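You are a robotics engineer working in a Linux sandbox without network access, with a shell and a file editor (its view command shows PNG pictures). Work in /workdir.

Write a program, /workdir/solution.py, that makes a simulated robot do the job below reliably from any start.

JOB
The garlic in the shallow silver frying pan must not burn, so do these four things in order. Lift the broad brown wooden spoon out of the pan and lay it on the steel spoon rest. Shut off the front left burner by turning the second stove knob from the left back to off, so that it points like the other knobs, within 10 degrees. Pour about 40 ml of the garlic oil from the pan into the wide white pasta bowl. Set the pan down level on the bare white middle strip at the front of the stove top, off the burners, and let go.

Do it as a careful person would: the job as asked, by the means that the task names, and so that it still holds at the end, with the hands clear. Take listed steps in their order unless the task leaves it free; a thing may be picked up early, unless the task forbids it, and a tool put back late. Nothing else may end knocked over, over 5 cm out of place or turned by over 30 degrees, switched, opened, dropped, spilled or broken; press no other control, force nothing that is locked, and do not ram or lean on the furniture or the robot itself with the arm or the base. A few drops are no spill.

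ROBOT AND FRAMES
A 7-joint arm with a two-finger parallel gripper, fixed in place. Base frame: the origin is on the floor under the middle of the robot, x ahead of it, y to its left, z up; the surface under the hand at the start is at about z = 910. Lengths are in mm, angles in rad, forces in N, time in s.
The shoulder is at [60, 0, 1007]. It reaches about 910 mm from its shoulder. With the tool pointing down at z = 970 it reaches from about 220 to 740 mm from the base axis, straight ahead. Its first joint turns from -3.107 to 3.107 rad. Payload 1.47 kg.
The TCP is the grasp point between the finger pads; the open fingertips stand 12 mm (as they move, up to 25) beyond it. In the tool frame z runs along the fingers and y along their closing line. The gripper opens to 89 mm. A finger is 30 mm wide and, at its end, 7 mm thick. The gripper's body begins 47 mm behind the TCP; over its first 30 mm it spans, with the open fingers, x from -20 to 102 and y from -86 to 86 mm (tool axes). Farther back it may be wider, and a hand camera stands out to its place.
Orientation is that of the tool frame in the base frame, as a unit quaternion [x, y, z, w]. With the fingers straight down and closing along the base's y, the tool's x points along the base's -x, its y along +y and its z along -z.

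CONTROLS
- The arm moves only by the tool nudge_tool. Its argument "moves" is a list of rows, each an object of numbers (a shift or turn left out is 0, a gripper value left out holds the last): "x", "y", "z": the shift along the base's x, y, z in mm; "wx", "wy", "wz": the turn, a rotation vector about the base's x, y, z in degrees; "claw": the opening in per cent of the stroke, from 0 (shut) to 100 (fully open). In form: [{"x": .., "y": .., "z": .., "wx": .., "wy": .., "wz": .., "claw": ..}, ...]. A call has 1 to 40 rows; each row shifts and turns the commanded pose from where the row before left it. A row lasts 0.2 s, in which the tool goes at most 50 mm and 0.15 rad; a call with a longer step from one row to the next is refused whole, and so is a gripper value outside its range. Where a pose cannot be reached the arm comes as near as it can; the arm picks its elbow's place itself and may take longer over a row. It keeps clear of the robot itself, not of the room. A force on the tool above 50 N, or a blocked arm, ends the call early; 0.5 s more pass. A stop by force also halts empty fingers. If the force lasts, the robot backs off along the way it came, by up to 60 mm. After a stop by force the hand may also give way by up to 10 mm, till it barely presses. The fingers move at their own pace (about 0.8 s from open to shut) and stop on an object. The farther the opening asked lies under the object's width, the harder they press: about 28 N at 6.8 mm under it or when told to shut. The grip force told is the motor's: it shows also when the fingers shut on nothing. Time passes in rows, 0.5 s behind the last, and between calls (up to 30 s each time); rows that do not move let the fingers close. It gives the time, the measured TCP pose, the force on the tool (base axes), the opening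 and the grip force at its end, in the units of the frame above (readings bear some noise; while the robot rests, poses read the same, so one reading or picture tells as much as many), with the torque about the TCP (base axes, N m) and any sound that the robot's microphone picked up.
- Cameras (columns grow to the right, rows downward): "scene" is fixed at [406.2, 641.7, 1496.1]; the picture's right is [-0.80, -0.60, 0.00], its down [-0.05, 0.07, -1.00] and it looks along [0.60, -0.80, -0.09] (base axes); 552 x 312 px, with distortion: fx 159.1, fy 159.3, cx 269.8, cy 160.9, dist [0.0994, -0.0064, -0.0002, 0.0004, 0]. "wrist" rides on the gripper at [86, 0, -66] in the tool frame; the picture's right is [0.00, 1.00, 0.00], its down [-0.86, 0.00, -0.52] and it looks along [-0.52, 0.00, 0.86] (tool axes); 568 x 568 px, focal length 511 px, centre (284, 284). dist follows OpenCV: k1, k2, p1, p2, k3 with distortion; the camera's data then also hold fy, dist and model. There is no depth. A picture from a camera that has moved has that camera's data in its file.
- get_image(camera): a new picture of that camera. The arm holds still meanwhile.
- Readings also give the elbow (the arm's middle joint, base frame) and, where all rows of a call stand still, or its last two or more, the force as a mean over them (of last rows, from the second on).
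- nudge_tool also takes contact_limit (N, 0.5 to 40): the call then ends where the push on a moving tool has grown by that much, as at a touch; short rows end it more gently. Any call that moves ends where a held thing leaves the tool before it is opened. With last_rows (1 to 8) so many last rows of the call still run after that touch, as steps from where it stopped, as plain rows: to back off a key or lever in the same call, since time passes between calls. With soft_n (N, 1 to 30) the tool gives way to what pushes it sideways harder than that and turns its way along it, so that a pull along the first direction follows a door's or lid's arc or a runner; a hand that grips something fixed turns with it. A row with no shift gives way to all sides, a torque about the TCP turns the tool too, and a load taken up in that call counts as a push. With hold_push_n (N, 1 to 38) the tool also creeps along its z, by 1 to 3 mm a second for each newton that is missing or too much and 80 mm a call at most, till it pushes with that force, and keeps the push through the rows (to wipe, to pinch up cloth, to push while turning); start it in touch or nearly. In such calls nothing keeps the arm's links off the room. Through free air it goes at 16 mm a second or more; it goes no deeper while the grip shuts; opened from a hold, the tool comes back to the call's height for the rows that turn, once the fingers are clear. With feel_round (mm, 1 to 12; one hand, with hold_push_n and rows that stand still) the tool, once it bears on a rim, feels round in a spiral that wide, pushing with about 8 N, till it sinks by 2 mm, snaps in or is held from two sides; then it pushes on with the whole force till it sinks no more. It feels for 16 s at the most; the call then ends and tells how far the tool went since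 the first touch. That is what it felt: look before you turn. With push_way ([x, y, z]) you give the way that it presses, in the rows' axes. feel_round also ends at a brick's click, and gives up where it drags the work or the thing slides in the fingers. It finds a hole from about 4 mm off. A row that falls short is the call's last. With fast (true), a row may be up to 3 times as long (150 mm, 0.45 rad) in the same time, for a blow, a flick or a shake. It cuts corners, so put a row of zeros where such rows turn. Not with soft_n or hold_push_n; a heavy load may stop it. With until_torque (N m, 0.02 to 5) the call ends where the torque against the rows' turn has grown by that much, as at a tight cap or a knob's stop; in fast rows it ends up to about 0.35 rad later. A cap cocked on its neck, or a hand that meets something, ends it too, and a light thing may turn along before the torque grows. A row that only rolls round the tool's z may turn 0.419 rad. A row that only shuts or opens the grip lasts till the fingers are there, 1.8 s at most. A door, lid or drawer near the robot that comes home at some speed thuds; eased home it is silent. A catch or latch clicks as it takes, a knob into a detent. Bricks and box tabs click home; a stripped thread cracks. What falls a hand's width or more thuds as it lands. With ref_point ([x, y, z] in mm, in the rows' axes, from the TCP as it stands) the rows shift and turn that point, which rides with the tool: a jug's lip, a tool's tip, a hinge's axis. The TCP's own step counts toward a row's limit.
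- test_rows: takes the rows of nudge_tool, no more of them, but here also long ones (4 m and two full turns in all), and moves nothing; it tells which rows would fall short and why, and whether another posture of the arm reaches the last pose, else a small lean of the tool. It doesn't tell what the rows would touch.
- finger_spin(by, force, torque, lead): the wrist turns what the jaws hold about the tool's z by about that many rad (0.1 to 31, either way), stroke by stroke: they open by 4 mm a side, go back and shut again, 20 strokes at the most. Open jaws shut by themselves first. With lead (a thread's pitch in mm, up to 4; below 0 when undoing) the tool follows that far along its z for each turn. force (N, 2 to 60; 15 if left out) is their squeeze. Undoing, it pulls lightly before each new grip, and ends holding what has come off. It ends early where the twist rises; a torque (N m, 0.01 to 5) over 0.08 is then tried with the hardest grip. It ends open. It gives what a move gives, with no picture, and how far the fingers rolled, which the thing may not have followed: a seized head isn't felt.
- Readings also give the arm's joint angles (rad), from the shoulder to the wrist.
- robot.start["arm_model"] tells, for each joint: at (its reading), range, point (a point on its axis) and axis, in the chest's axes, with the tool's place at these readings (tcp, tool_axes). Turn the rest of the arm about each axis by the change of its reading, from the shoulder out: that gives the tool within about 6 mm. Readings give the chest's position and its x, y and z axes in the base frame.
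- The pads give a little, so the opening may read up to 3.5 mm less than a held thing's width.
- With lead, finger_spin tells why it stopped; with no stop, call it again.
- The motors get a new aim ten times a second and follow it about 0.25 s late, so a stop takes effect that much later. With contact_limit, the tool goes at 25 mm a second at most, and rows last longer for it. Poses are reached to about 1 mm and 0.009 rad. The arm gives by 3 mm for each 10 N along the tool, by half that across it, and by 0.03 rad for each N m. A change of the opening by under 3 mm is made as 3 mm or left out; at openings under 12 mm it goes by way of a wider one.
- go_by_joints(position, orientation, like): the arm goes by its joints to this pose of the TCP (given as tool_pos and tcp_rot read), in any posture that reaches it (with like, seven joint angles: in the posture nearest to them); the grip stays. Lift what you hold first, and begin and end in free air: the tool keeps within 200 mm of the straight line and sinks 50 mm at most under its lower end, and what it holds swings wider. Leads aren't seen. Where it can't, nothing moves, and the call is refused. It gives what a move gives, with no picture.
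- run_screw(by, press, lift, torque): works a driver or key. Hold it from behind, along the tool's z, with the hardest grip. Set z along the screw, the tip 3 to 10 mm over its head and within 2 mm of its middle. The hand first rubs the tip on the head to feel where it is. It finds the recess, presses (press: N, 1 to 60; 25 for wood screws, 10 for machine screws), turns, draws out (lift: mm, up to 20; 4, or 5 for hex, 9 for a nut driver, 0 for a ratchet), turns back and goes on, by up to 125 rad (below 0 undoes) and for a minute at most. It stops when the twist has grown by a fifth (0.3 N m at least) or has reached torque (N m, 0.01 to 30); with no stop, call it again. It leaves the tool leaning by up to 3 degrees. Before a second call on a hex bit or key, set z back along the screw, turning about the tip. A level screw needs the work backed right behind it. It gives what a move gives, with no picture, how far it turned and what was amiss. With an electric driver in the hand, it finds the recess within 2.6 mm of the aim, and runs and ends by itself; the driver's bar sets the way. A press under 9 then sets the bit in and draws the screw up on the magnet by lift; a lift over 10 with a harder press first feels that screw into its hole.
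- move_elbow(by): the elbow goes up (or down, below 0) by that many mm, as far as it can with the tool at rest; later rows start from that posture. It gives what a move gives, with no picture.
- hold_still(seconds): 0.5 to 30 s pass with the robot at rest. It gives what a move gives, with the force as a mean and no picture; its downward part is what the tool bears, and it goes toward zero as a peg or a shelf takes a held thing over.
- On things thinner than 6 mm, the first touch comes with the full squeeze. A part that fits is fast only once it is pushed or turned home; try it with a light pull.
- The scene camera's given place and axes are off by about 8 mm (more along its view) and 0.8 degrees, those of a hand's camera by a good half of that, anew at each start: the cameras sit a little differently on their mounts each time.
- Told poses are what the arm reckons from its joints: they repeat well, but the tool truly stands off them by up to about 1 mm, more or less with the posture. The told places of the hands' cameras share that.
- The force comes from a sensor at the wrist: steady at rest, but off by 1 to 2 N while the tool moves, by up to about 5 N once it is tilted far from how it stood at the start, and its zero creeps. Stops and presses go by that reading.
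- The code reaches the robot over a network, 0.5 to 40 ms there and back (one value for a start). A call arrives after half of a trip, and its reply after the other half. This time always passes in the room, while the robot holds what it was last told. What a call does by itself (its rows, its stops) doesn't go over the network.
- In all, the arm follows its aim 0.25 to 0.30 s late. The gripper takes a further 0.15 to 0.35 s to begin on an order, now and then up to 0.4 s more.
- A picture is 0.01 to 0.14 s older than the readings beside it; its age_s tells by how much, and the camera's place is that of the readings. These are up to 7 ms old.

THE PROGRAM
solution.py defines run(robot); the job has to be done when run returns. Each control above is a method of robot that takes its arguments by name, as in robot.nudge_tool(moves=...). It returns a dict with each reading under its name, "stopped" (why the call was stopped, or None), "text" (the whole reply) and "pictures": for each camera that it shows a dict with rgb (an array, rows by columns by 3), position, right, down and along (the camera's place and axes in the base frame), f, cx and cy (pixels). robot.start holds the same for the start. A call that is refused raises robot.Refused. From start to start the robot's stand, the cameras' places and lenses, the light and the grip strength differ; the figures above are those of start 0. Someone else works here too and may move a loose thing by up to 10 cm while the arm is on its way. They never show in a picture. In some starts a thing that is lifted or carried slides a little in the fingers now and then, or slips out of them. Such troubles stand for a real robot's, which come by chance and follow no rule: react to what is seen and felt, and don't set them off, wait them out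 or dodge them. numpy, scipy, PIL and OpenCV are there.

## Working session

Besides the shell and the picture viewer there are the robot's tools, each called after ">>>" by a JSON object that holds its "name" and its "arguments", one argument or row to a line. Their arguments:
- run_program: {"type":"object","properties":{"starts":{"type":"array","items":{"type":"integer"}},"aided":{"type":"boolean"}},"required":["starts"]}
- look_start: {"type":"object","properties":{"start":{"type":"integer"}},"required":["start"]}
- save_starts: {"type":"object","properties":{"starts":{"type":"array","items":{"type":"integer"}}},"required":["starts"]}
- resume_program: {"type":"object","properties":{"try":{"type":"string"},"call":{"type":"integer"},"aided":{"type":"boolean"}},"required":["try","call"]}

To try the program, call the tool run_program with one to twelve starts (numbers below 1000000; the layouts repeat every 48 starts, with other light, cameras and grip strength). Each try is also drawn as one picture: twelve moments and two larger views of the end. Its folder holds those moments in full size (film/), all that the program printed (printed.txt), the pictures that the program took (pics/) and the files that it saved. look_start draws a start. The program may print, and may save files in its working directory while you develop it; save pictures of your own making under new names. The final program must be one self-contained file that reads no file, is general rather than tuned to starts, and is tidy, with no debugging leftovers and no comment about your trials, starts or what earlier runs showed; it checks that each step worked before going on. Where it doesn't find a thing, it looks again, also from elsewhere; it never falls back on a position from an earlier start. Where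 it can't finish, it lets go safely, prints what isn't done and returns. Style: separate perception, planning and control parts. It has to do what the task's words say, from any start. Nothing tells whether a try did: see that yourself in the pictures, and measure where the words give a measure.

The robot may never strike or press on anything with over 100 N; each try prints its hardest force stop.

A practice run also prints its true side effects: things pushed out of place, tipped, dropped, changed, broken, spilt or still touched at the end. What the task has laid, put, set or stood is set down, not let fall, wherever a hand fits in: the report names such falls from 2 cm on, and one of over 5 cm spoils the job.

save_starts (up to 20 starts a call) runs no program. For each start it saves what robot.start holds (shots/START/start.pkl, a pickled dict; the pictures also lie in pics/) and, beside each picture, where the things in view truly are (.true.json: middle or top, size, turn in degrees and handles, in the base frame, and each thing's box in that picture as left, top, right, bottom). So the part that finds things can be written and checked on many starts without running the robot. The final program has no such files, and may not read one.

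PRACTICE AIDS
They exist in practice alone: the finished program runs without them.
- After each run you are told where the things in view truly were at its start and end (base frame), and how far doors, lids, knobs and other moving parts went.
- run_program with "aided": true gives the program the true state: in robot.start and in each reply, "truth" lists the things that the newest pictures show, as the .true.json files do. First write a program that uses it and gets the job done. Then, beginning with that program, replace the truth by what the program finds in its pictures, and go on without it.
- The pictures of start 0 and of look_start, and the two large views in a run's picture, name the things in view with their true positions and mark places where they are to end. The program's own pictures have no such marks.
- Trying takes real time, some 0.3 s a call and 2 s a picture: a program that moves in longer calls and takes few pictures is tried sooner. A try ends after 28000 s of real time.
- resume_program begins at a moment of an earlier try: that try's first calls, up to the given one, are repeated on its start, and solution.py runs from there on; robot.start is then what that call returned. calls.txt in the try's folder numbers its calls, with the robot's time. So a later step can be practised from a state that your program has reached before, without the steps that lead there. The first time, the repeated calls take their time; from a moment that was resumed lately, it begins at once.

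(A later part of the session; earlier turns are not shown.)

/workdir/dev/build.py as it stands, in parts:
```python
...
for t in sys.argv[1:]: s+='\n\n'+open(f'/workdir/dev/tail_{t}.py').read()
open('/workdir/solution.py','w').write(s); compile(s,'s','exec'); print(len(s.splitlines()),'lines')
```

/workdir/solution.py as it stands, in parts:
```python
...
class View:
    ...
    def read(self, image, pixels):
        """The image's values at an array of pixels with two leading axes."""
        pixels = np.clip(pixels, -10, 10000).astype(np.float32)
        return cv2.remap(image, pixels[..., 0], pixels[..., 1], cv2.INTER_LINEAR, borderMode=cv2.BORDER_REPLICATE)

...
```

```bash
cd /workdir/dev; cat src/a_base.py src/b_shapes.py src/c22_outlines.py src/e_arm.py
```

```text
"""Take the spoon out of the pan, shut off the burner, pour 40 ml of oil, set the pan down.

Parts: geometry, the shapes of the things, perception, planning, control, the job.
Lengths are in mm and angles in degrees unless a name says otherwise.
"""
import contextlib
import copy
import functools
import itertools

import cv2
import numpy as np
from scipy.ndimage import gaussian_filter1d, label, maximum_filter
from scipy.optimize import least_squares
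from scipy.spatial.transform import Rotation


class Trouble(Exception):
    """A step cannot be finished."""


def required(result, complaint):
    if result is None or result is False:
        raise Trouble(complaint)
    return result


# ======================================================================== geometry

X, Y, Z = np.eye(3)


def unit(v):
    return np.asarray(v, float) / np.linalg.norm(v)


def heading(yaw, rise=0.0):
    yaw, rise = np.radians([yaw, rise])
    return np.array([np.cos(yaw) * np.cos(rise), np.sin(yaw) * np.cos(rise), np.sin(rise)])


def wrapped(angle):
    return (angle + 180.0) % 360.0 - 180.0


def spin(axis, angle):
    return Rotation.from_rotvec(unit(axis) * np.radians(angle)).as_matrix()


def axes(z, x):
    """The rotation with this z axis and an x axis as near as can be to the given one."""
    z = unit(z)
    x = unit(x - z * (x @ z))
    return np.column_stack([x, np.cross(z, x), z])


class Pose:
    """A rigid placement: a position and a rotation matrix."""

    def __init__(self, p=(0, 0, 0), R=np.eye(3)):
        self.p = np.array(p, float)
        self.R = np.array(R, float)

    @staticmethod
    def of(p, yaw=0.0, pitch=0.0, roll=0.0):
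        """x points along yaw and rises by pitch; roll lifts the y side."""
        return Pose(p, spin(Z, yaw) @ spin(Y, -pitch) @ spin(X, roll))

    def __matmul__(self, other):
        return Pose(self(other.p), self.R @ other.R)

    def __call__(self, points):
        return np.asarray(points, float) @ self.R.T + self.p

    def inverse(self):
        return Pose(-self.R.T @ self.p, self.R.T)

    def shifted(self, by):
        return Pose(self.p + by, self.R)

    def turned(self, axis, angle, about=None):
        about = self.p if about is None else about
        R = spin(axis, angle)
        return Pose(about + R @ (self.p - about), R @ self.R)

    def pinned(self, point, place):
        """The same attitude, with a point of its own frame at the given place."""
        return Pose(place - self.R @ point, self.R)

    def step_to(self, other):
        """Shift and rotation vector (degrees) that lead to the other pose."""
        return other.p - self.p, Rotation.from_matrix(other.R @ self.R.T).as_rotvec(degrees=True)

    def gap_to(self, other):
        return tuple(np.linalg.norm(part) for part in self.step_to(other))

    def towards(self, other, share):
        shift, turn = self.step_to(other)
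        return Pose(self.p + share * shift, Rotation.from_rotvec(share * turn, degrees=True).as_matrix() @ self.R)

    @property
    def yaw(self):
        return np.degrees(np.arctan2(self.R[1, 0], self.R[0, 0]))

    @property
    def pitch(self):
        return np.degrees(np.arcsin(np.clip(self.R[2, 0], -1, 1)))

    @property
    def lean(self):
        return np.degrees(np.arccos(np.clip(self.R[2, 2], -1, 1)))


# ======================================================================== the robot and the things

WANTED_ML = 40.0
BURNER_FIRST_AFTER = 100.0  # seconds; from then on the burner goes before another try with the spoon
SURFACE_Z = 914.0
TRANSIT_Z = SURFACE_Z + 310

# In the tool's frame.
JAW_STROKE = 89.0
FINGER_CORNER = np.array([-15.0, 0.0, 24.5])
HAND_BOXES = np.array([[(0, 0, 4.5), (15, 24, 20)],  # middle and half size, a third open: fingertips
                       [(0, 0, -21), (17, 34, 5)],  # links
                       [(0, 0, -31), (17, 46, 5)],
                       [(0, 0, -41), (17, 57, 5)],
                       [(0, 0, -52), (17, 64, 7)],  # knuckles
                       [(0, 0, -64), (27, 53, 17)],  # palm
                       [(-9, 0, -180), (46, 53, 99)],  # body
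                       [(70, 0, -88), (35, 14, 38)]])  # camera
CAMERA_MOUNT = Pose((87, 0, -67), axes(np.array([-0.517, 0, 0.856]), Y))

# In the stove's frame: origin in the middle of the top's front edge, x out of the front, y to the cook's right.
GRATE_HEIGHT = 20.0
PAN_BURNER = np.array([-165.0, -219.0, GRATE_HEIGHT])
BOWL_BURNER = PAN_BURNER * [1, -1, 1]
STRIP_SPOT = np.array([-107.5, 0.0, 0.0])
PANEL_Z = -76.0

# In each thing's own frame.
SPOON_TIP = np.array([-152.5, 0.0, 0.0])
SPOON_BLADE = np.array([-105.0, 6.0, 0.0])
SPOON_GRIP_AT = np.array([120.0, 0.0, 0.0])
REST_DISH = np.array([-205.0, 0.0, 0.0])
PAN_LIP = np.array([-135.0, 0.0, 46.0])
PAN_GRIP_AT = np.array([213.0, 0.0, 65.0])
PAN_SLIDE_WAY = np.array([1.0, 0.5, 0.13])
BOWL_HEIGHT = 45.0
BOWL_FLOOR = 6.2

# Oil in the bowl: what covers its floor, what raises the pool by a millimetre, how far its edge climbs the wall.
FLOOR_ML = 16.0
POOL_ML_PER_MM = 8.3
MENISCUS = 1.3

# The millilitres that the pan still holds at a tilt.
POUR_TILTS = np.array([26.0, 32.5, 33.9, 35.6, 37.6, 39.8, 41.0, 45.6, 55.0])
POUR_KEPT = np.array([125.0, 77.0, 66.0, 56.0, 46.0, 33.0, 26.0, 13.0, 0.0])


# ======================================================================== perception: what the things look like

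FINGERS = (Outline.along([(-14, 44.4, 8), (-14, 44.4, -7)], 1.5, contrast=1)
           + Outline.along([(11, 44.4, 10.5), (-11, 44.4, 10.5)], 1.5, contrast=1)
           + Outline.along([(15, 51, 11), (15, 47.5, 11)], 1, contrast=1)).mirrored()

STOVE = (Outline.along([(6.3, 0, -0.4), (6.3, 378, -0.4)], 10, contrast=-1)
         + Outline.along([(0, 381, 0), (-330, 381, 0)], 10, contrast=-1)
         + Outline.along([(-480, 112.3, 0), (-60, 112.3, 0)], 10, contrast=1)
         + Outline.along([(-48.3, 120, 0), (-48.3, 320, 0)], 10, contrast=1)).mirrored()

GRATES = Outline.along([(-280, 112, 20), (-48, 112, 20), (-48, 320, 20)], 8).mirrored()
BACK_POTS = (Outline.along([(-290, -330, 140), (-290, -130, 140), (-325, -45, 128), (-296, 18, 132), (-310, 36, 135),
                            (-326, 24, 133)], 8)
             + Outline.along([(-392, 108, 157), (-315, 140, 157), (-250, 180, 130), (-250, 330, 130)], 8))

REST = (Outline.along([(-14, 39, 29.5), (-45, 38.3, 29), (-80, 38.3, 25), (-105, 41, 22), (-122, 44.5, 21),
                       (-135, 51.5, 20), (-150, 55.7, 19.5), (-180, 58, 19.5), (-195, 56.5, 20), (-209, 52.4, 20.3),
                       (-222, 44, 21), (-232.5, 33, 22), (-239, 19.5, 22.3), (-242.6, 0, 22.5)], 6, contrast=1)
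        + Outline.along([(-16.6, 0, 10.7), (-16.6, 36, 10.7)], 4, roundness=17.9, contrast=1)).mirrored()

SPOON = Outline.along([(-148, -18, 4), (-142, -22.5, 4), (-123, -26.3, 3.6), (-104, -24, 1.7), (-84, -21, 0.3),
                       (-65, -15.7, 0.3), (-46, -11.7, 1.2), (-26, -8.4, 2.4), (0, -7, 2.5), (53, -7.6, 1.5),
                       (133, -9.2, 1.2), (144, -8.8, 1), (149.5, -5, 0), (151, 0, 0), (149, 4.7, 0), (143.5, 8.7, 1.5),
                       (57, 8.2, 2.3), (10, 8.5, 2), (-12, 10.8, 2.7), (-27, 14.5, 3.3), (-39, 21, 3.3), (-65, 33, 2.5),
                       (-80, 38, 2.2), (-98, 39.3, 2.8), (-120, 36.5, 3.5), (-136, 27.3, 3.7), (-145.3, 9.7, 4.2),
                       (-149.7, -9.5, 4.4), (-148, -18, 4)], 4, roundness=2)

PAN_RIM = Outline.ring(133.3, 45.3, roundness=2.2)
PAN_HANDLE = (Outline.along([(142, -4.4, 45.2), (160, -4.5, 52.2), (180, -5.3, 58.3), (199, -6.4, 63.7),
                             (218, -7.8, 68.8), (238, -8.7, 72.9), (258, -8.8, 76.6), (277, -8.6, 80),
                             (297, -8.6, 81.6), (318, -8.3, 82)], 4, roundness=3.4)
              + Outline.along([(321, -9.2, 82.4), (326, -8, 82.5), (329.5, -5, 82.8), (330.8, 0, 83)], 2, roundness=2)
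              ).mirrored()
PAN = PAN_RIM + PAN_HANDLE
PAN_FROM_THE_SIDE = (
    Outline.along([(138, -4.1, 43.4), (162, -5.2, 52.7), (185, -6.2, 60.5), (208.6, -7, 65.7), (240, -8.4, 72.9)],
                  2, roundness=3.5)
    + Outline.along([(230, 8.8, 70.4), (195, 6.4, 61.5), (172, 4.6, 54.4), (161, 3.6, 50.6), (143, 4.2, 44)],
                    2, roundness=3.5)
    + Outline.along([(197.1, -5, 66.8), (197.1, 7, 66.8)], 0.4)
    + Outline.ring(133.3, 45.5, 1.5, -14, 28, roundness=2.2)
    + Outline.along([(117.7, 62.4, 44.9), (109.1, 76, 44.1), (99.1, 88.6, 43.5), (87.7, 99.9, 42.9)], 2, roundness=2.2))

BOWL = Outline.ring(113, 45, roundness=2.2, contrast=-1)

KNOB_SKIRT = Outline.ring(20.4, -2.5, 3, contrast=1)
KNOB_MARK = Outline.along([(5, -1.5, 23), (17.5, -1.5, 23), (17.5, 1.5, 23), (5, 1.5, 23), (5, -1.5, 23)], 1.5,
                          contrast=-1)
KNOB = KNOB_SKIRT + KNOB_MARK


# ======================================================================== control

class Arm:
    """Smooth moves of the tool, or of a thing that it holds."""

    ROW_SECONDS = 0.2
    MOST_ROWS = 39

    def __init__(self, robot):
        self.robot = robot
        self.note(robot.start)

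    def note(self, reply):
        self.pose = Pose(reply["tool_pos"], Rotation.from_quat(reply["tcp_rot"]).as_matrix())
        self.width = reply["gripper_width"]
        self.force = np.array(reply["ft_force"])
        self.time = reply["t"]
        return reply.get("stopped")

    def nudge(self, rows, **limits):
        try:
            return self.note(self.robot.nudge_tool(moves=rows, **limits))
        except self.robot.Refused as refusal:
            raise Trouble(f"a move was refused: {refusal}") from refusal

    @staticmethod
    def heed(stopped):
        """Give up the step if a move ended because the arm met or lost something."""
        if stopped and any(sign in stopped for sign in ("force", "blocked", "left the tool")):
            raise Trouble(stopped)

    def wait(self, seconds):
        self.note(self.robot.hold_still(seconds=seconds))

    def jaws(self, width):
        self.nudge([{"claw": self.per_cent(width)}])

    @staticmethod
    def per_cent(width):
        return float(np.clip(100 * width / JAW_STROKE, 0, 100))

    def jump(self, pose, work):
        """Go up, across into the posture for this kind of work, and down. Joint moves stray, so they stay high."""
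        def raised(place):
            return place.shifted(max(0.0, TRANSIT_Z - place.p[2]) * Z)

        if self.pose.p[2] < TRANSIT_Z - 25:
            self.move(raised(self.pose), slack=25)
        above = raised(pose)
        for _ in range(2):
            try:
                self.heed(self.note(self.robot.go_by_joints(
                    position=above.p.tolist(), orientation=Rotation.from_matrix(above.R).as_quat().tolist(),
                    like=[float(angle) for angle in posture(pose, work)])))
                break
            except self.robot.Refused:
                self.move(above, slack=np.inf)
        if pose.p[2] < TRANSIT_Z:
            required(bool(np.dot(self.pose.gap_to(above), (1, 2)) < 25), "the arm does not reach its goal")
            self.move(pose, slack=np.inf)

    def sample(self, path, hold, speed, turn_rate, ramp):
        """Tool poses, one a row, along the path of the held frame, speeding up and slowing down."""
        grip = hold.inverse()
        path = [self.pose @ hold] + list(path)
        spans = []
        for a, b in zip(path, path[1:]):
            shift, turn = a.gap_to(b)
            spans.append(max(shift / speed, (a @ grip).gap_to(b @ grip)[0] / speed, turn / turn_rate, 1e-3))
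        marks = np.r_[0, np.cumsum(spans)]
        for count in itertools.count(1):
            times = (np.arange(count) + 0.5) * self.ROW_SECONDS
            pace = np.minimum(1, np.minimum(times, times[::-1]) / ramp) * self.ROW_SECONDS
            if pace.sum() >= marks[-1]:
                break
        places = np.interp(np.cumsum(pace) * marks[-1] / pace.sum(), marks, np.arange(len(path)))
        legs = np.minimum(places.astype(int), len(spans) - 1)
        return [path[leg].towards(path[leg + 1], place - leg) @ grip for leg, place in zip(legs, places)], legs

    def attempt(self, path, hold=Pose(), speed=220.0, turn_rate=38.0, ramp=0.3, width=None, **limits):
        """Follow the path once. Gives why it stopped early, if it did, and the part still to go."""
        path = list(path)
        while path:
            poses, legs = self.sample(path, hold, speed, turn_rate, ramp)
            remainder = []
            while len(poses) > self.MOST_ROWS:
                cut = min(len(poses) - 8, self.MOST_ROWS - 5)
                path, remainder = path[:legs[cut]] + [poses[cut] @ hold], path[legs[cut]:] + remainder
                poses, legs = self.sample(path, hold, speed, turn_rate, ramp)
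            rows = [dict(zip(("x", "y", "z", "wx", "wy", "wz"), np.r_[a.step_to(b)].tolist()))
                    for a, b in zip([self.pose] + poses, poses)]
            if width is not None:
                rows[0]["claw"] = self.per_cent(width)
            stopped = self.nudge(rows + [{"x": 0.0}], **limits)
            if stopped:
                reached = np.argmin([np.dot(self.pose.gap_to(pose), (1, 3)) for pose in poses])
                return stopped, path[legs[reached]:] + remainder
            path = remainder
        return None, []

    def move(self, *path, hold=Pose(), slack=8.0, **manner):
        """Follow the path to within the slack of its end, unless the tool meets or loses something."""
        goal = path[-1] @ hold.inverse()
        for _ in range(3):
            stopped, path = self.attempt(path, hold, **manner)
            self.heed(stopped)
            if np.dot(self.pose.gap_to(goal), (1, 2)) < slack:
                return
            path = path or [goal @ hold]
        raise Trouble("the arm does not reach its goal")

    def feel(self, pose, newtons, **manner):
        """Move slowly towards the pose. Tells whether the tool touched something on the way."""
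        stopped, _ = self.attempt([pose], speed=22.0, ramp=0.1, contact_limit=newtons, **manner)
        return bool(stopped) and ("force" in stopped or "blocked" in stopped)


class Lookout:
    """Carries the wrist camera about and finds things with it."""

    def __init__(self, robot, arm):
        self.robot, self.arm = robot, arm
        self.seat = Pose()
        self.stove = None
        self.views = []

    def see(self):
        return View(self.robot.get_image(camera="wrist")["pictures"]["wrist"], self.arm.pose, self.arm.width, self.seat)

    def visit(self, poses, work=None):
        """A view from each pose. With a kind of work, the arm takes its posture on the way to the first."""
        views = []
        for pose in poses:
            if work and not views:
                self.arm.jump(pose, work)
            else:
                self.arm.move(pose, slack=np.inf)
            views.append(self.see())
        return views

    def survey(self):
        """Find the stove, look it over, and learn from these views how the camera sits on the hand."""
        bearing = brightest_bearing(self.robot.start["pictures"]["scene"])
        scans = []
        for offset in SCAN_OFFSETS:
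            scans += self.visit([scan_pose(bearing + offset)], "look")
            rough = find_stove(scans) if len(scans) > 1 else None
            if rough is not None and self.look_over(rough, scans[-2:]):
                return
        raise Trouble("the stove was not found")

    def look_over(self, rough, scans):
        """Tells whether the stove is there. If it stands well off the rough place, it is looked over once more."""
        for _ in range(2):
            views = scans + self.visit(stove_looks(rough, SURVEY_LOOKS))
            seat = camera_seat(views)
            views = [View(view.picture, view.tool, view.jaw_width, seat) for view in views]
            stove = refine_stove(views, rough)
            if stove is None:
                break
            if stove.gap_to(rough)[0] < 50:
                self.seat, self.stove, self.views = seat, stove, views[len(scans):]
                return True
            rough = stove
        return False

    def find(self, name, finder, looks, work):
        """Find a thing in the views at hand, else in new ones from these looks, else from other places."""
        found = finder(self.views, self.stove) if self.views else None
        for elsewhere in (False, True):
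            if found is None:
                self.views = self.visit(stove_looks(self.stove, looks, elsewhere), work)
                found = finder(self.views, self.stove)
        if found is None:
            raise Trouble(f"the {name} was not found")
        return found

    def forget(self):
        """Drop the views at hand, as things may have changed since."""
        self.views = []
```

```bash
cd /workdir/dev; cat src/c3_find.py src/c4_follow.py; cat tail_drop.py tail_log.py; cat t78.py; cat t80.py; diff -r src src_hop1 | head -50
```

```text
# ======================================================================== perception: finding things

def brightest_bearing(picture):
    """Azimuth of the whitest area at counter height within reach, from the scene camera's picture."""
    azimuths = np.arange(-180.0, 180.0)
    ground = np.array([[heading(azimuth) * r for azimuth in azimuths] for r in range(380, 800, 10)]) + Z * SURFACE_Z
    local = (ground - picture["position"]) @ np.column_stack([picture[k] for k in ("right", "down", "along")])
    flat = local[..., :2] / np.maximum(local[..., 2:], 1.0)
    square = np.minimum((flat ** 2).sum(-1, keepdims=True), 5.0)
    k1, k2 = picture.get("dist", (0.0, 0.0))[:2]
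    pixels = flat * (1 + k1 * square + k2 * square ** 2) * picture["f"] + [picture["cx"], picture["cy"]]
    whiteness = cv2.remap(picture["rgb"].min(2), np.clip(pixels, -9, 9999).astype(np.float32), None, cv2.INTER_LINEAR)
    whitest = (whiteness >= np.percentile(whiteness, 96)).sum(0).astype(float)
    return azimuths[gaussian_filter1d(whitest, 25, mode="wrap").argmax()]


def confirmed(views, outline, pose, least):
    """The pose if enough of the outline lies on edges there, else None."""
    share, count = support(views, outline, pose)
    return pose if share >= least and count >= len(outline.points) / 4 else None


def find_oil(views, height):
    """The middle of the largest patch of oil at this height, or None."""
    xs = np.arange(-950.0, 951.0, 10.0)
    flat = [view.flatten(view.oil, Pose(Z * height), xs, xs) for view in views]
    shares = sum(oil * valid for oil, valid in flat) / np.maximum(sum(valid for _, valid in flat), 1)
    shares = cv2.GaussianBlur(shares, (0, 0), 5)
    row, column = np.unravel_index(shares.argmax(), shares.shape)
    return np.array([xs[column], xs[row], height]) if shares.max() > 0.3 else None


def find_stove(views):
    """The stove's frame: origin in the middle of the top's front edge, x out of the front, y to the user's right."""
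    oil = find_oil(views, SURFACE_Z + GRATE_HEIGHT)
    if oil is None:
        return None
    facing_the_robot = Pose.of((0, 0, 0), np.degrees(np.arctan2(-oil[1], -oil[0])))
    under_the_pan = facing_the_robot.pinned(PAN_BURNER, search(views, PAN_RIM, Pose(oil), 80, 5).p)
    fits = [search(views, STOVE, under_the_pan, radius, step, np.arange(-70, 71, 2), PAN_BURNER)
            for radius, step in ((20, 4), (120, 10))]
    return confirmed(views, STOVE, best_of(views, STOVE, fits), 0.22)


def refine_stove(views, stove):
    stove = search(views, STOVE, stove, 130, 5, np.arange(-4, 4.1), np.array([-150.0, 0.0, 0.0]))
    return confirmed(views, STOVE, stove, 0.38)


def find_rest(views, stove):
    """The spoon rest: origin under its curled end, x away from its dish."""
    middle = np.array([-120.0, 0.0, 0.0])
    bare = [view.without_wood() for view in views]
    rest = search(bare, REST, stove.pinned(middle, stove([-390, 0, 0])), 130, 6.5, np.arange(-40, 41, 5), middle)
    return confirmed(bare, REST, rest, 0.35)


def find_bowl(views, stove):
    """The bowl: origin in the middle of its foot."""
    return confirmed(views, BOWL, search(views, BOWL, Pose(stove(BOWL_BURNER)), 132, 6), 0.3)


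def find_pan(views, stove, near=PAN_BURNER):
    """The pan, level on a grate or perhaps leaning on the strip: origin mid-bottom, x along the handle."""
    along, aside, _ = stove.inverse()(search(views, PAN_RIM, stove @ Pose(near), 126, 6).p)
    height, lean = (0.0, 4) if abs(aside) < 70 else (GRATE_HEIGHT, 0)
    rim = search(views, PAN_RIM, stove @ Pose((along, aside, height)), 24, 4)
    rim = fit(views, PAN_RIM, rim, (4, 4, lean, lean, lean, 0), (14, 9, 6, 4, 3, 2))
    bare = [view.without_wood() for view in views]
    turned = [rim @ Pose.of((0, 0, 0), turn) for turn in np.arange(-30, 111, 0.75)]
    scores = [coverage(bare, PAN_HANDLE, pose, np.zeros((1, 3)))[0] for pose in turned]
    if max(scores) < 0.25 * len(PAN_HANDLE.points):
        return None
    pan = fit(bare, PAN, turned[np.argmax(scores)], (5, 5, 2, lean, lean, 1), (5, 3, 2))
    return confirmed(bare, PAN_RIM, pan, 0.33)


def wooden_points(views, stove):
    """The largest cluster of places over the stove that look wooden in every view that shows them."""
    grid = np.mgrid[-600:130:6, -400:401:6, 2:150:6]
    cells = np.indices(grid.shape[1:]).reshape(3, -1).T
    points = stove(grid.reshape(3, -1).T)
    votes = np.zeros(len(points), int)
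    for view in views:
        pixels, _ = view.project(points)
        shown = view.shows(pixels)
        column, row = pixels[shown].round().astype(int).T
        votes[shown] = np.where(view.wood[row, column] > 0.5, votes[shown] + 1, -1)
        cells, points, votes = (part[votes >= 0] for part in (cells, points, votes))
    sure = votes >= min(3, len(views))
    filled = np.zeros(grid.shape[1:], bool)
    filled[tuple(cells[sure].T)] = True
    clusters = label(maximum_filter(filled, 7))[0][tuple(cells[sure].T)]
    return points[sure][clusters == np.bincount(clusters, minlength=1).argmax()]


def find_spoon(views, stove):
    """The spoon: origin in its middle, x towards the handle's end, z out of the side that lies up."""
    points = wooden_points(views, stove)
    if len(points) < 40:
        return None
    middle = points.mean(0)
    along = np.linalg.svd(points - middle, full_matrices=False)[2][0]
    along *= np.sign((((points - middle) @ along) ** 3).sum())
    ends = np.percentile((points - middle) @ along, (0.3, 99.7))
    level = Pose.of(middle, Pose(R=axes(Z, along)).yaw, np.degrees(np.arcsin(along[2])))
    wooden = [view.painted(view.wood) for view in views]
    guesses = [level @ Pose.of((at, 0, 0), roll=roll) for at in ends + (150, -150) for roll in (0, 180)]
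    spoon = best_fit(wooden, SPOON, guesses, (20, 10, 10, 8, 6, 6), (24, 14, 8, 5, 3))
    return confirmed(views, SPOON, fit(views, SPOON, spoon, (2, 2, 2, 3, 1, 1), (3, 2, 2)), 0.3)


def knob_frame(stove, place, angle=0.0):
    """A knob's frame: z along its axis, x towards its mark, which is so far anticlockwise from straight up."""
    out = stove.R[:, 0]
    return Pose(place, axes(out, spin(out, angle) @ Z))


def knob_angle(knob):
    """How far the knob's bar is turned anticlockwise from upright, which is off."""
    return (np.degrees(np.arctan2(-knob.R[2, 1], knob.R[2, 0])) + 12) % 180 - 12


def find_second_knob(views, stove):
    """The place of the second knob from the left, if the panel's left end and the pair of knobs there show."""
    if not any(view.shows(view.project(stove([0, -335, PANEL_Z]))[0]) for view in views):
        return None
    ys, zs = np.arange(-370.0, 100.0, 3.0), PANEL_Z + np.arange(-15.0, 16.0, 3.0)
    shifts = np.stack(np.meshgrid([0.0], ys, zs), -1)[:, 0] @ stove.R.T
    scores = coverage(views, KNOB_SKIRT, knob_frame(stove, stove.p), shifts.reshape(-1, 3)).reshape(len(ys), -1)
    places = stove.p + shifts[(scores == maximum_filter(scores, 21)) & (scores > 0.55 * scores.max())]
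    return places[1] if len(places) > 1 and 80 < np.linalg.norm(places[1] - places[0]) < 125 else None


def find_knob(views, stove, place):
    knob = search(views, KNOB_SKIRT, knob_frame(stove, place), 21, 3)
    stripes = np.stack(np.meshgrid(np.arange(7.0, 16.0), [-3.2, 0.0, 3.2], [23.0]), -1)[:, :, 0]

    def marked(pose):
        left, middle, right = sum(view.read(view.smooth, view.project(pose(stripes))[0]).mean(2) for view in views)
        return np.mean(middle - np.maximum(left, right))

    knob = max((knob @ Pose.of((0, 0, out), turn) for turn in range(0, 360, 3) for out in (-4, 0, 4)), key=marked)
    return confirmed(views, KNOB, fit(views, KNOB, knob, (4, 4, 4, 0, 0, 8), (6, 4, 3, 2, 2)), 0.4)


# ======================================================================== perception: following and measuring

def spoon_still_at(view, spoon):
    return confirmed([view], SPOON, fit([view], SPOON, spoon, (3, 3, 2, 2, 1, 1)), 0.4)


def spoon_near(views, spoon):
    spoon = search(views, SPOON, spoon, 40, 5, np.arange(-12, 13, 3))
    return confirmed(views, SPOON, fit(views, SPOON, spoon, (8, 3, 8, 5, 3, 1), (12, 8, 5, 3, 2, 2)), 0.4)


def spoon_sag(view, gripped):
    """By how much at least the held spoon's tip hangs lower than it was gripped. Only its handle shows."""
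    guesses = [gripped @ Pose.of((0, 0, 0), pitch=droop).pinned(SPOON_GRIP_AT, SPOON_GRIP_AT - (2, 0, lower))
               for droop in (0, 6, 12, 18, 26) for lower in (1, 12)]
    spoon = best_fit([view], SPOON, guesses, (1, 1, 5, 1, 3, 1), (12, 8, 5, 3, 2), SPOON_GRIP_AT)
    if confirmed([view], SPOON, spoon, 0.55) is None:
        return 0.0
    return max(0.0, -gripped.inverse()(spoon(SPOON_TIP))[2] - 18)


def rest_still_at(view, rest):
    bare = [view.without_wood()]
    guesses = [rest @ Pose((along, aside, 0)) for along in (-4, 0, 4) for aside in (-4, 0, 4)]
    return confirmed(bare, REST, best_fit(bare, REST, guesses, (2, 2, 1, 0, 0, 1), (5, 3, 2)), 0.3)


def knob_still_at(views, knob):
    return confirmed(views, KNOB, fit(views, KNOB, knob, (4, 4, 4, 0, 0, 6), (9, 6, 4, 3, 2, 2)), 0.4)


def pan_still_at(views, pan):
    """The standing pan as it shows from beside its handle."""
    pan = fit(views, PAN_FROM_THE_SIDE, pan, (2, 2, 1.5, 0, 0, 0.7), pivot=PAN_GRIP_AT)
    return confirmed(views, PAN_FROM_THE_SIDE, pan, 0.42)


def pan_in_hand(view, seated, slid):
    """The held pan, and how far it has slid from where a fresh grip seats it."""
    def slide(pose):
        return seated.inverse()(pose(PAN_GRIP_AT))[0] - PAN_GRIP_AT[0]

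    guesses = [seated @ Pose((slid + more) * PAN_SLIDE_WAY + aside * Y)
               for more in range(-16, 9, 4) for aside in (-6, 0, 6)]
    fits = [fit([view], PAN_FROM_THE_SIDE, guess, (3, 3, 2, 1, 1.5, 1), (14, 9, 6, 4, 3, 2), PAN_GRIP_AT)
            for guess in guesses]
    pan = max(fits, key=lambda pose: support([view], PAN_FROM_THE_SIDE, pose)[0] - 0.01 * abs(slide(pose) - slid))
    if confirmed([view], PAN_FROM_THE_SIDE, pan, 0.45) is None:
        return seated @ Pose(slid * PAN_SLIDE_WAY), slid
    return pan, slide(pan)


def oil_in_bowl(view, guesses):
    """Millilitres in the bowl, by how high the pool stands on the far wall, or by how much floor a patch covers."""
    bowl = best_fit([view], BOWL, guesses, (6, 6, 6, 1, 1, 0), (10, 6, 4, 3, 2, 2), Z * BOWL_HEIGHT)
    sight = (bowl.p - view.camera.p) @ bowl.R
    spokes = np.array([heading(np.degrees(np.arctan2(sight[1], sight[0])) + turn) for turn in range(-60, 61, 3)])

    def sampled(image, radii, heights):
        return view.read(image, view.project(bowl(spokes[:, None] * radii[:, None] + Z * heights[:, None]))[0])

    radii = np.sqrt(np.linspace(200, 2000, 20))
    covered = sampled(view.oil, radii, np.full(len(radii), BOWL_FLOOR)).mean()
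    heights = np.arange(2.0, 22.0, 0.05)
    red, _, blue = np.median(sampled(view.smooth, 41.5 + 0.95 * heights, heights), axis=0).T
    if blue[:30].mean() / red[:30].mean() > 0.8 * blue[-60:].mean() / red[-60:].mean():
        return FLOOR_ML * covered
    edge = 60 + gaussian_filter1d(blue, 5, order=1)[60:].argmax()
    pale_meniscus = blue[edge - 20] > 0.3 * blue[-60:].mean()
    return max(POOL_ML_PER_MM * (heights[edge] - BOWL_FLOOR - MENISCUS * pale_meniscus), FLOOR_ML * covered)


DROPS={}
def run(robot):
    arm=Arm(robot); lookout=Lookout(robot,arm); lookout.survey()
    spoon=SpoonWork(arm,lookout)
    key=int(round((lookout.stove.p[0]-281)/50)),int(round((-307-lookout.stove.p[1])/50))
    which,share={(0,0):(2,0.5),(0,2):(2,0.95),(1,0):(3,0.3),(2,1):(3,0.6),(1,1):(2,0.75)}[key]
    state=dict(n=0); nudge=arm.nudge
    def dropping(rows,**k):
        if spoon.holding() and state['n']<which:
            state['n']+=1
            if state['n']==which:
                nudge(rows[:int(len(rows)*share)]); nudge([{'claw':34}]); nudge([{'claw':0}])
                print('dropped at',which,share,arm.pose.p.round(),arm.time); return 'the held thing left the tool'
        return nudge(rows,**k)
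    arm.nudge=dropping
    persist(spoon,spoon.lay_on_rest); print(arm.time)
import pickle,sys
_rec=[]; _log=[]; _last={}
def _L(*a): _log.append('%.1f '%_last.get('t',0)+' '.join(str(x) for x in a))
_note=Arm.note
def note(s,r):
    _last.update(r); st=_note(s,r); _last.setdefault('Q',[]).append(r['joint angles'])
    _last.setdefault('C',[]).append((r['t'],s.pose.p,s.pose.R,r['ft_force'],r['moment'],r['gripper_width'],len(_rec),r['joint angles'],_last.pop('J',0)))
    if st: _L('STOP',st[:70],np.round(s.force,1))
    if r.get('sound') or 'hear' in r.get('text','') or 'sound' in r.get('text',''): _L('SOUND',[l for l in r['text'].splitlines() if 'sound' in l or 'hear' in l])
    return st
Arm.note=note
_see=Lookout.see
def see(s):
    v=_see(s); f=sys._getframe(1); tag=f.f_code.co_name+'<'+f.f_back.f_code.co_name
    _rec.append(dict(tag=tag,pic=v.picture,tool=(v.tool.p,v.tool.R),w=v.jaw_width,t=s.arm.time,seat=(s.seat.p,s.seat.R),truth=_last.get('truth',[]),F=_last['ft_force'],M=_last['moment'])); return v
Lookout.see=see
_conf=confirmed
def confirmed(views,outline,pose,least):
    r=_conf(views,outline,pose,least); sh,n=support(views,outline,pose); name=[k for k,v in globals().items() if v is outline][0]
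    _L('#%d'%(len(_rec)-1),sys._getframe(1).f_code.co_name,name,'%.2f/%.2f'%(sh,least),n,'OK' if r else 'NO',np.round(pose.p,1),'%.1f %.1f %.1f'%(pose.yaw,pose.pitch,pose.lean),'w',_last['gripper_width'],'fz',_last['ft_force'][2]); return r
def _wrap(n):
    f=globals()[n]
    def g(*a,**k):
        r=f(*a,**k); _L(n,np.round(r,1),[x for x in a if isinstance(x,float)]); return r
    globals()[n]=g
for n in ('oil_in_bowl','next_tilt','brightest_bearing','spoon_sag'): _wrap(n)
_run=run
def run(robot):
    orig=robot.go_by_joints
    class RB:
        Refused=robot.Refused; start=robot.start
        def __getattr__(s,n): return getattr(robot,n)
        def go_by_joints(s,**k):
            try: r=orig(**k); _last['J']=1; return r
            except robot.Refused as e: _L('REFUSED',str(e)[:100]); raise
    try: _run(RB())
    finally:
        Q=np.array(_last['Q']); _L('joints',Q.min(0).round(1),Q.max(0).round(1))
        pickle.dump(_last['C'],open('calls.pkl','wb')); pickle.dump(_rec,open('rec.pkl','wb')); open('log.txt','w').write('\n'.join(_log)+'\n')
from h import *
S=Pose.of((331,-357,914),90); bowl=Pose(S([-163,219,20])); rest=S@Pose.of((-282,27,0),-0.7)
C=[((-77.5,9.1,5),43,0),((-77.5,9.1,15.7),43,8),((-97.2,79.3,4),15,0),((-173.2,49.5,69.9),4,16),((-284.3,46.2,35.7),6,3),((-108.9,56.8,4.3),30,0),((-142,-1.5,6),42,0),((-110,-20,5),55,0),((-120,40,5),10,0),((-200,50,20),5,-7),((-95,-40,60),50,22),((-100,-50,35),55,-13),((-330,45,33),5,3)]
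for p,yaw,pitch in C:
    sp=S@Pose.of(p,yaw,pitch); print(p,yaw,pitch); py=62
    for k in range(5):
        pan=S@Pose.of((-171,-217,20),py); obs=np.vstack([pan(PAN.points),bowl(BOWL.points),S((GRATES+BACK_POTS).points)])
        if lies_on_rest(sp,rest): print('    on rest'); break
        t=time.time(); hop=best_hop(sp,rest,obs)
        if hop is None:
            print('    none',len(fallen_grasps(sp,rest,obs)),'%.2f'%(time.time()-t))
            if py==62: py=38; continue
            break
        g,way=hop; grip=upright(sp).inverse()@g
        s='    along %.0f rise %.0f roll %.0f room %.1f'%(grip(FINGER_CORNER)[0],np.degrees(np.arctan2(np.hypot(*grip.R[1:,2]),-grip.R[0,2])),np.degrees(np.arctan2(-grip.R[1,2],-grip.R[2,2])),clearance(g,obs))
        e=way[-1]; W=[Pose.of((x,y,914),90)@S.inverse()@q for q in (g,e@grip) for x,y in((381,-357),(281,-407),(281,-307))]
        print(s,'-> tip',rest.inverse()(e(SPOON_TIP)),'tcp',S.inverse()((e@grip).p),'wrist',[round(np.linalg.norm(w(-270*Z)-[60,0,1007])) for w in W],'t %.2f'%(time.time()-t))
        sp=upright(e).shifted(-16*Z)
        if sp([151,0,0])[2]<919: sp=sp.shifted((919-sp([151,0,0])[2])*Z)
from h import *
ims=[]
for n in ('065_start136','065_start133','065_start134','065_start135','065_start137','065_start138'):
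    R=Run(n); v=[v for v in R.v if v.tag.startswith('carry<pick_up')][0]; T=t_spoon(v)
    g=v.tool.inverse()@T; print(n,'w',v.jaw_width,'grip point in tool',g(SPOON_GRIP_AT),'axis',g.R[:,0].round(2),v.T['wooden spoon']['tilt'])
    ims.append(cv2.resize(overlay(v,[],gain=True),(400,400)))
cv2.imwrite('/tmp/a.png',np.vstack([np.hstack(ims[:3]),np.hstack(ims[3:])]))
diff -r src/b_shapes.py src_hop1/b_shapes.py
11,15c11,13
< HAND_BOXES = np.array([[(0, 0, 4.5), (15, 24, 20)],  # middle and half size, a third open: fingertips
<                        [(0, 0, -21), (17, 34, 5)],  # links
<                        [(0, 0, -31), (17, 46, 5)],
<                        [(0, 0, -41), (17, 57, 5)],
<                        [(0, 0, -52), (17, 64, 7)],  # knuckles
---
> HAND_BOXES = np.array([[(0, 0, 3), (15, 24, 21.5)],  # middle and half size, a third open: fingertips
>                        [(0, 0, -25), (17, 47, 10)],  # links
>                        [(0, 0, -47), (17, 64, 12)],  # knuckles
diff -r src/d_plan.py src_hop1/d_plan.py
73c73
< def over_rest(rest, past_curl, height, pitch, askew=5.0):
---
> def over_rest(rest, past_curl, height, pitch):
75,76c75,76
<     attitude = Pose.of((0, 0, 0), rest.yaw + askew, pitch)
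<     aside = np.tan(np.radians(askew)) * (-REST_DISH[0] - past_curl)
---
>     attitude = Pose.of((0, 0, 0), rest.yaw + 5, pitch)
>     aside = np.tan(np.radians(5)) * (-REST_DISH[0] - past_curl)
93,95c93,95
< def fallen_grasps(spoon, rest, obstacles):
<     """Steep pinches that leave the hand room, the best first. They are near the blade unless the rest bears it."""
<     farthest = 145 if rest.inverse()(spoon(SPOON_TIP))[0] < -45 else 55
---
> def fallen_grasp(spoon, rest, obstacles):
>     """A steep pinch that leaves the hand room, or None. It is near the blade unless the rest bears the blade."""
>     farthest = 145 if rest.inverse()(spoon(SPOON_TIP))[0] < -70 else 55
97c97
<     for along, rise, roll in itertools.product(range(-5, farthest + 1, 10), (60, 75, 90), (0, 8, -8)):
---
>     for along, rise, roll in itertools.product(range(-5, farthest + 1, 10), (75, 90, 60), (0, 8, -8)):
101,103c101,103
<         if room > 6:
<             merits[grasp] = along + 5 * min(room, 14) - 2 * abs(roll) - 2 * abs(rise - 75) * (depth < 12)
<     return sorted(merits, key=merits.get, reverse=True)
---
>         if room > 5:
>             merits[grasp] = along + 5 * min(room, 16) - 2 * abs(roll)
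>     return max(merits, key=merits.get, default=None)
106c106
< def low_way(spoon, rest, past_curl):
---
> def low_way(spoon, rest, past_curl, roll):
109c109,110
<     lift, pitch = max(48 - height, 18), (3 if past_curl > 150 else -7)
---
>     lift, pitch = max(48 - height, 18), (3 if past_curl > 150 else -8)
```

```bash
cd /workdir; python3 - <<'E'
s=open('runs/065_start118/solution.py').read()
i=s.index('import pickle,sys')
s=s[:i].rstrip('\n')+'\n'
open('dev/fallback_065.py','w').write(s); open('solution.py','w').write(s); compile(s,'s','exec'); print(len(s.splitlines()), max(len(l) for l in s.splitlines()))
E
tail -5 solution.py
```

```text
1448 120
        print("Trouble:", trouble)
    for done, step in ((laid, "laying the spoon on its rest"), (shut, "shutting off the burner"),
                       (poured, "pouring the oil"), (placed, "setting the pan on the strip")):
        if not done:
            print("Not done:", step)
```

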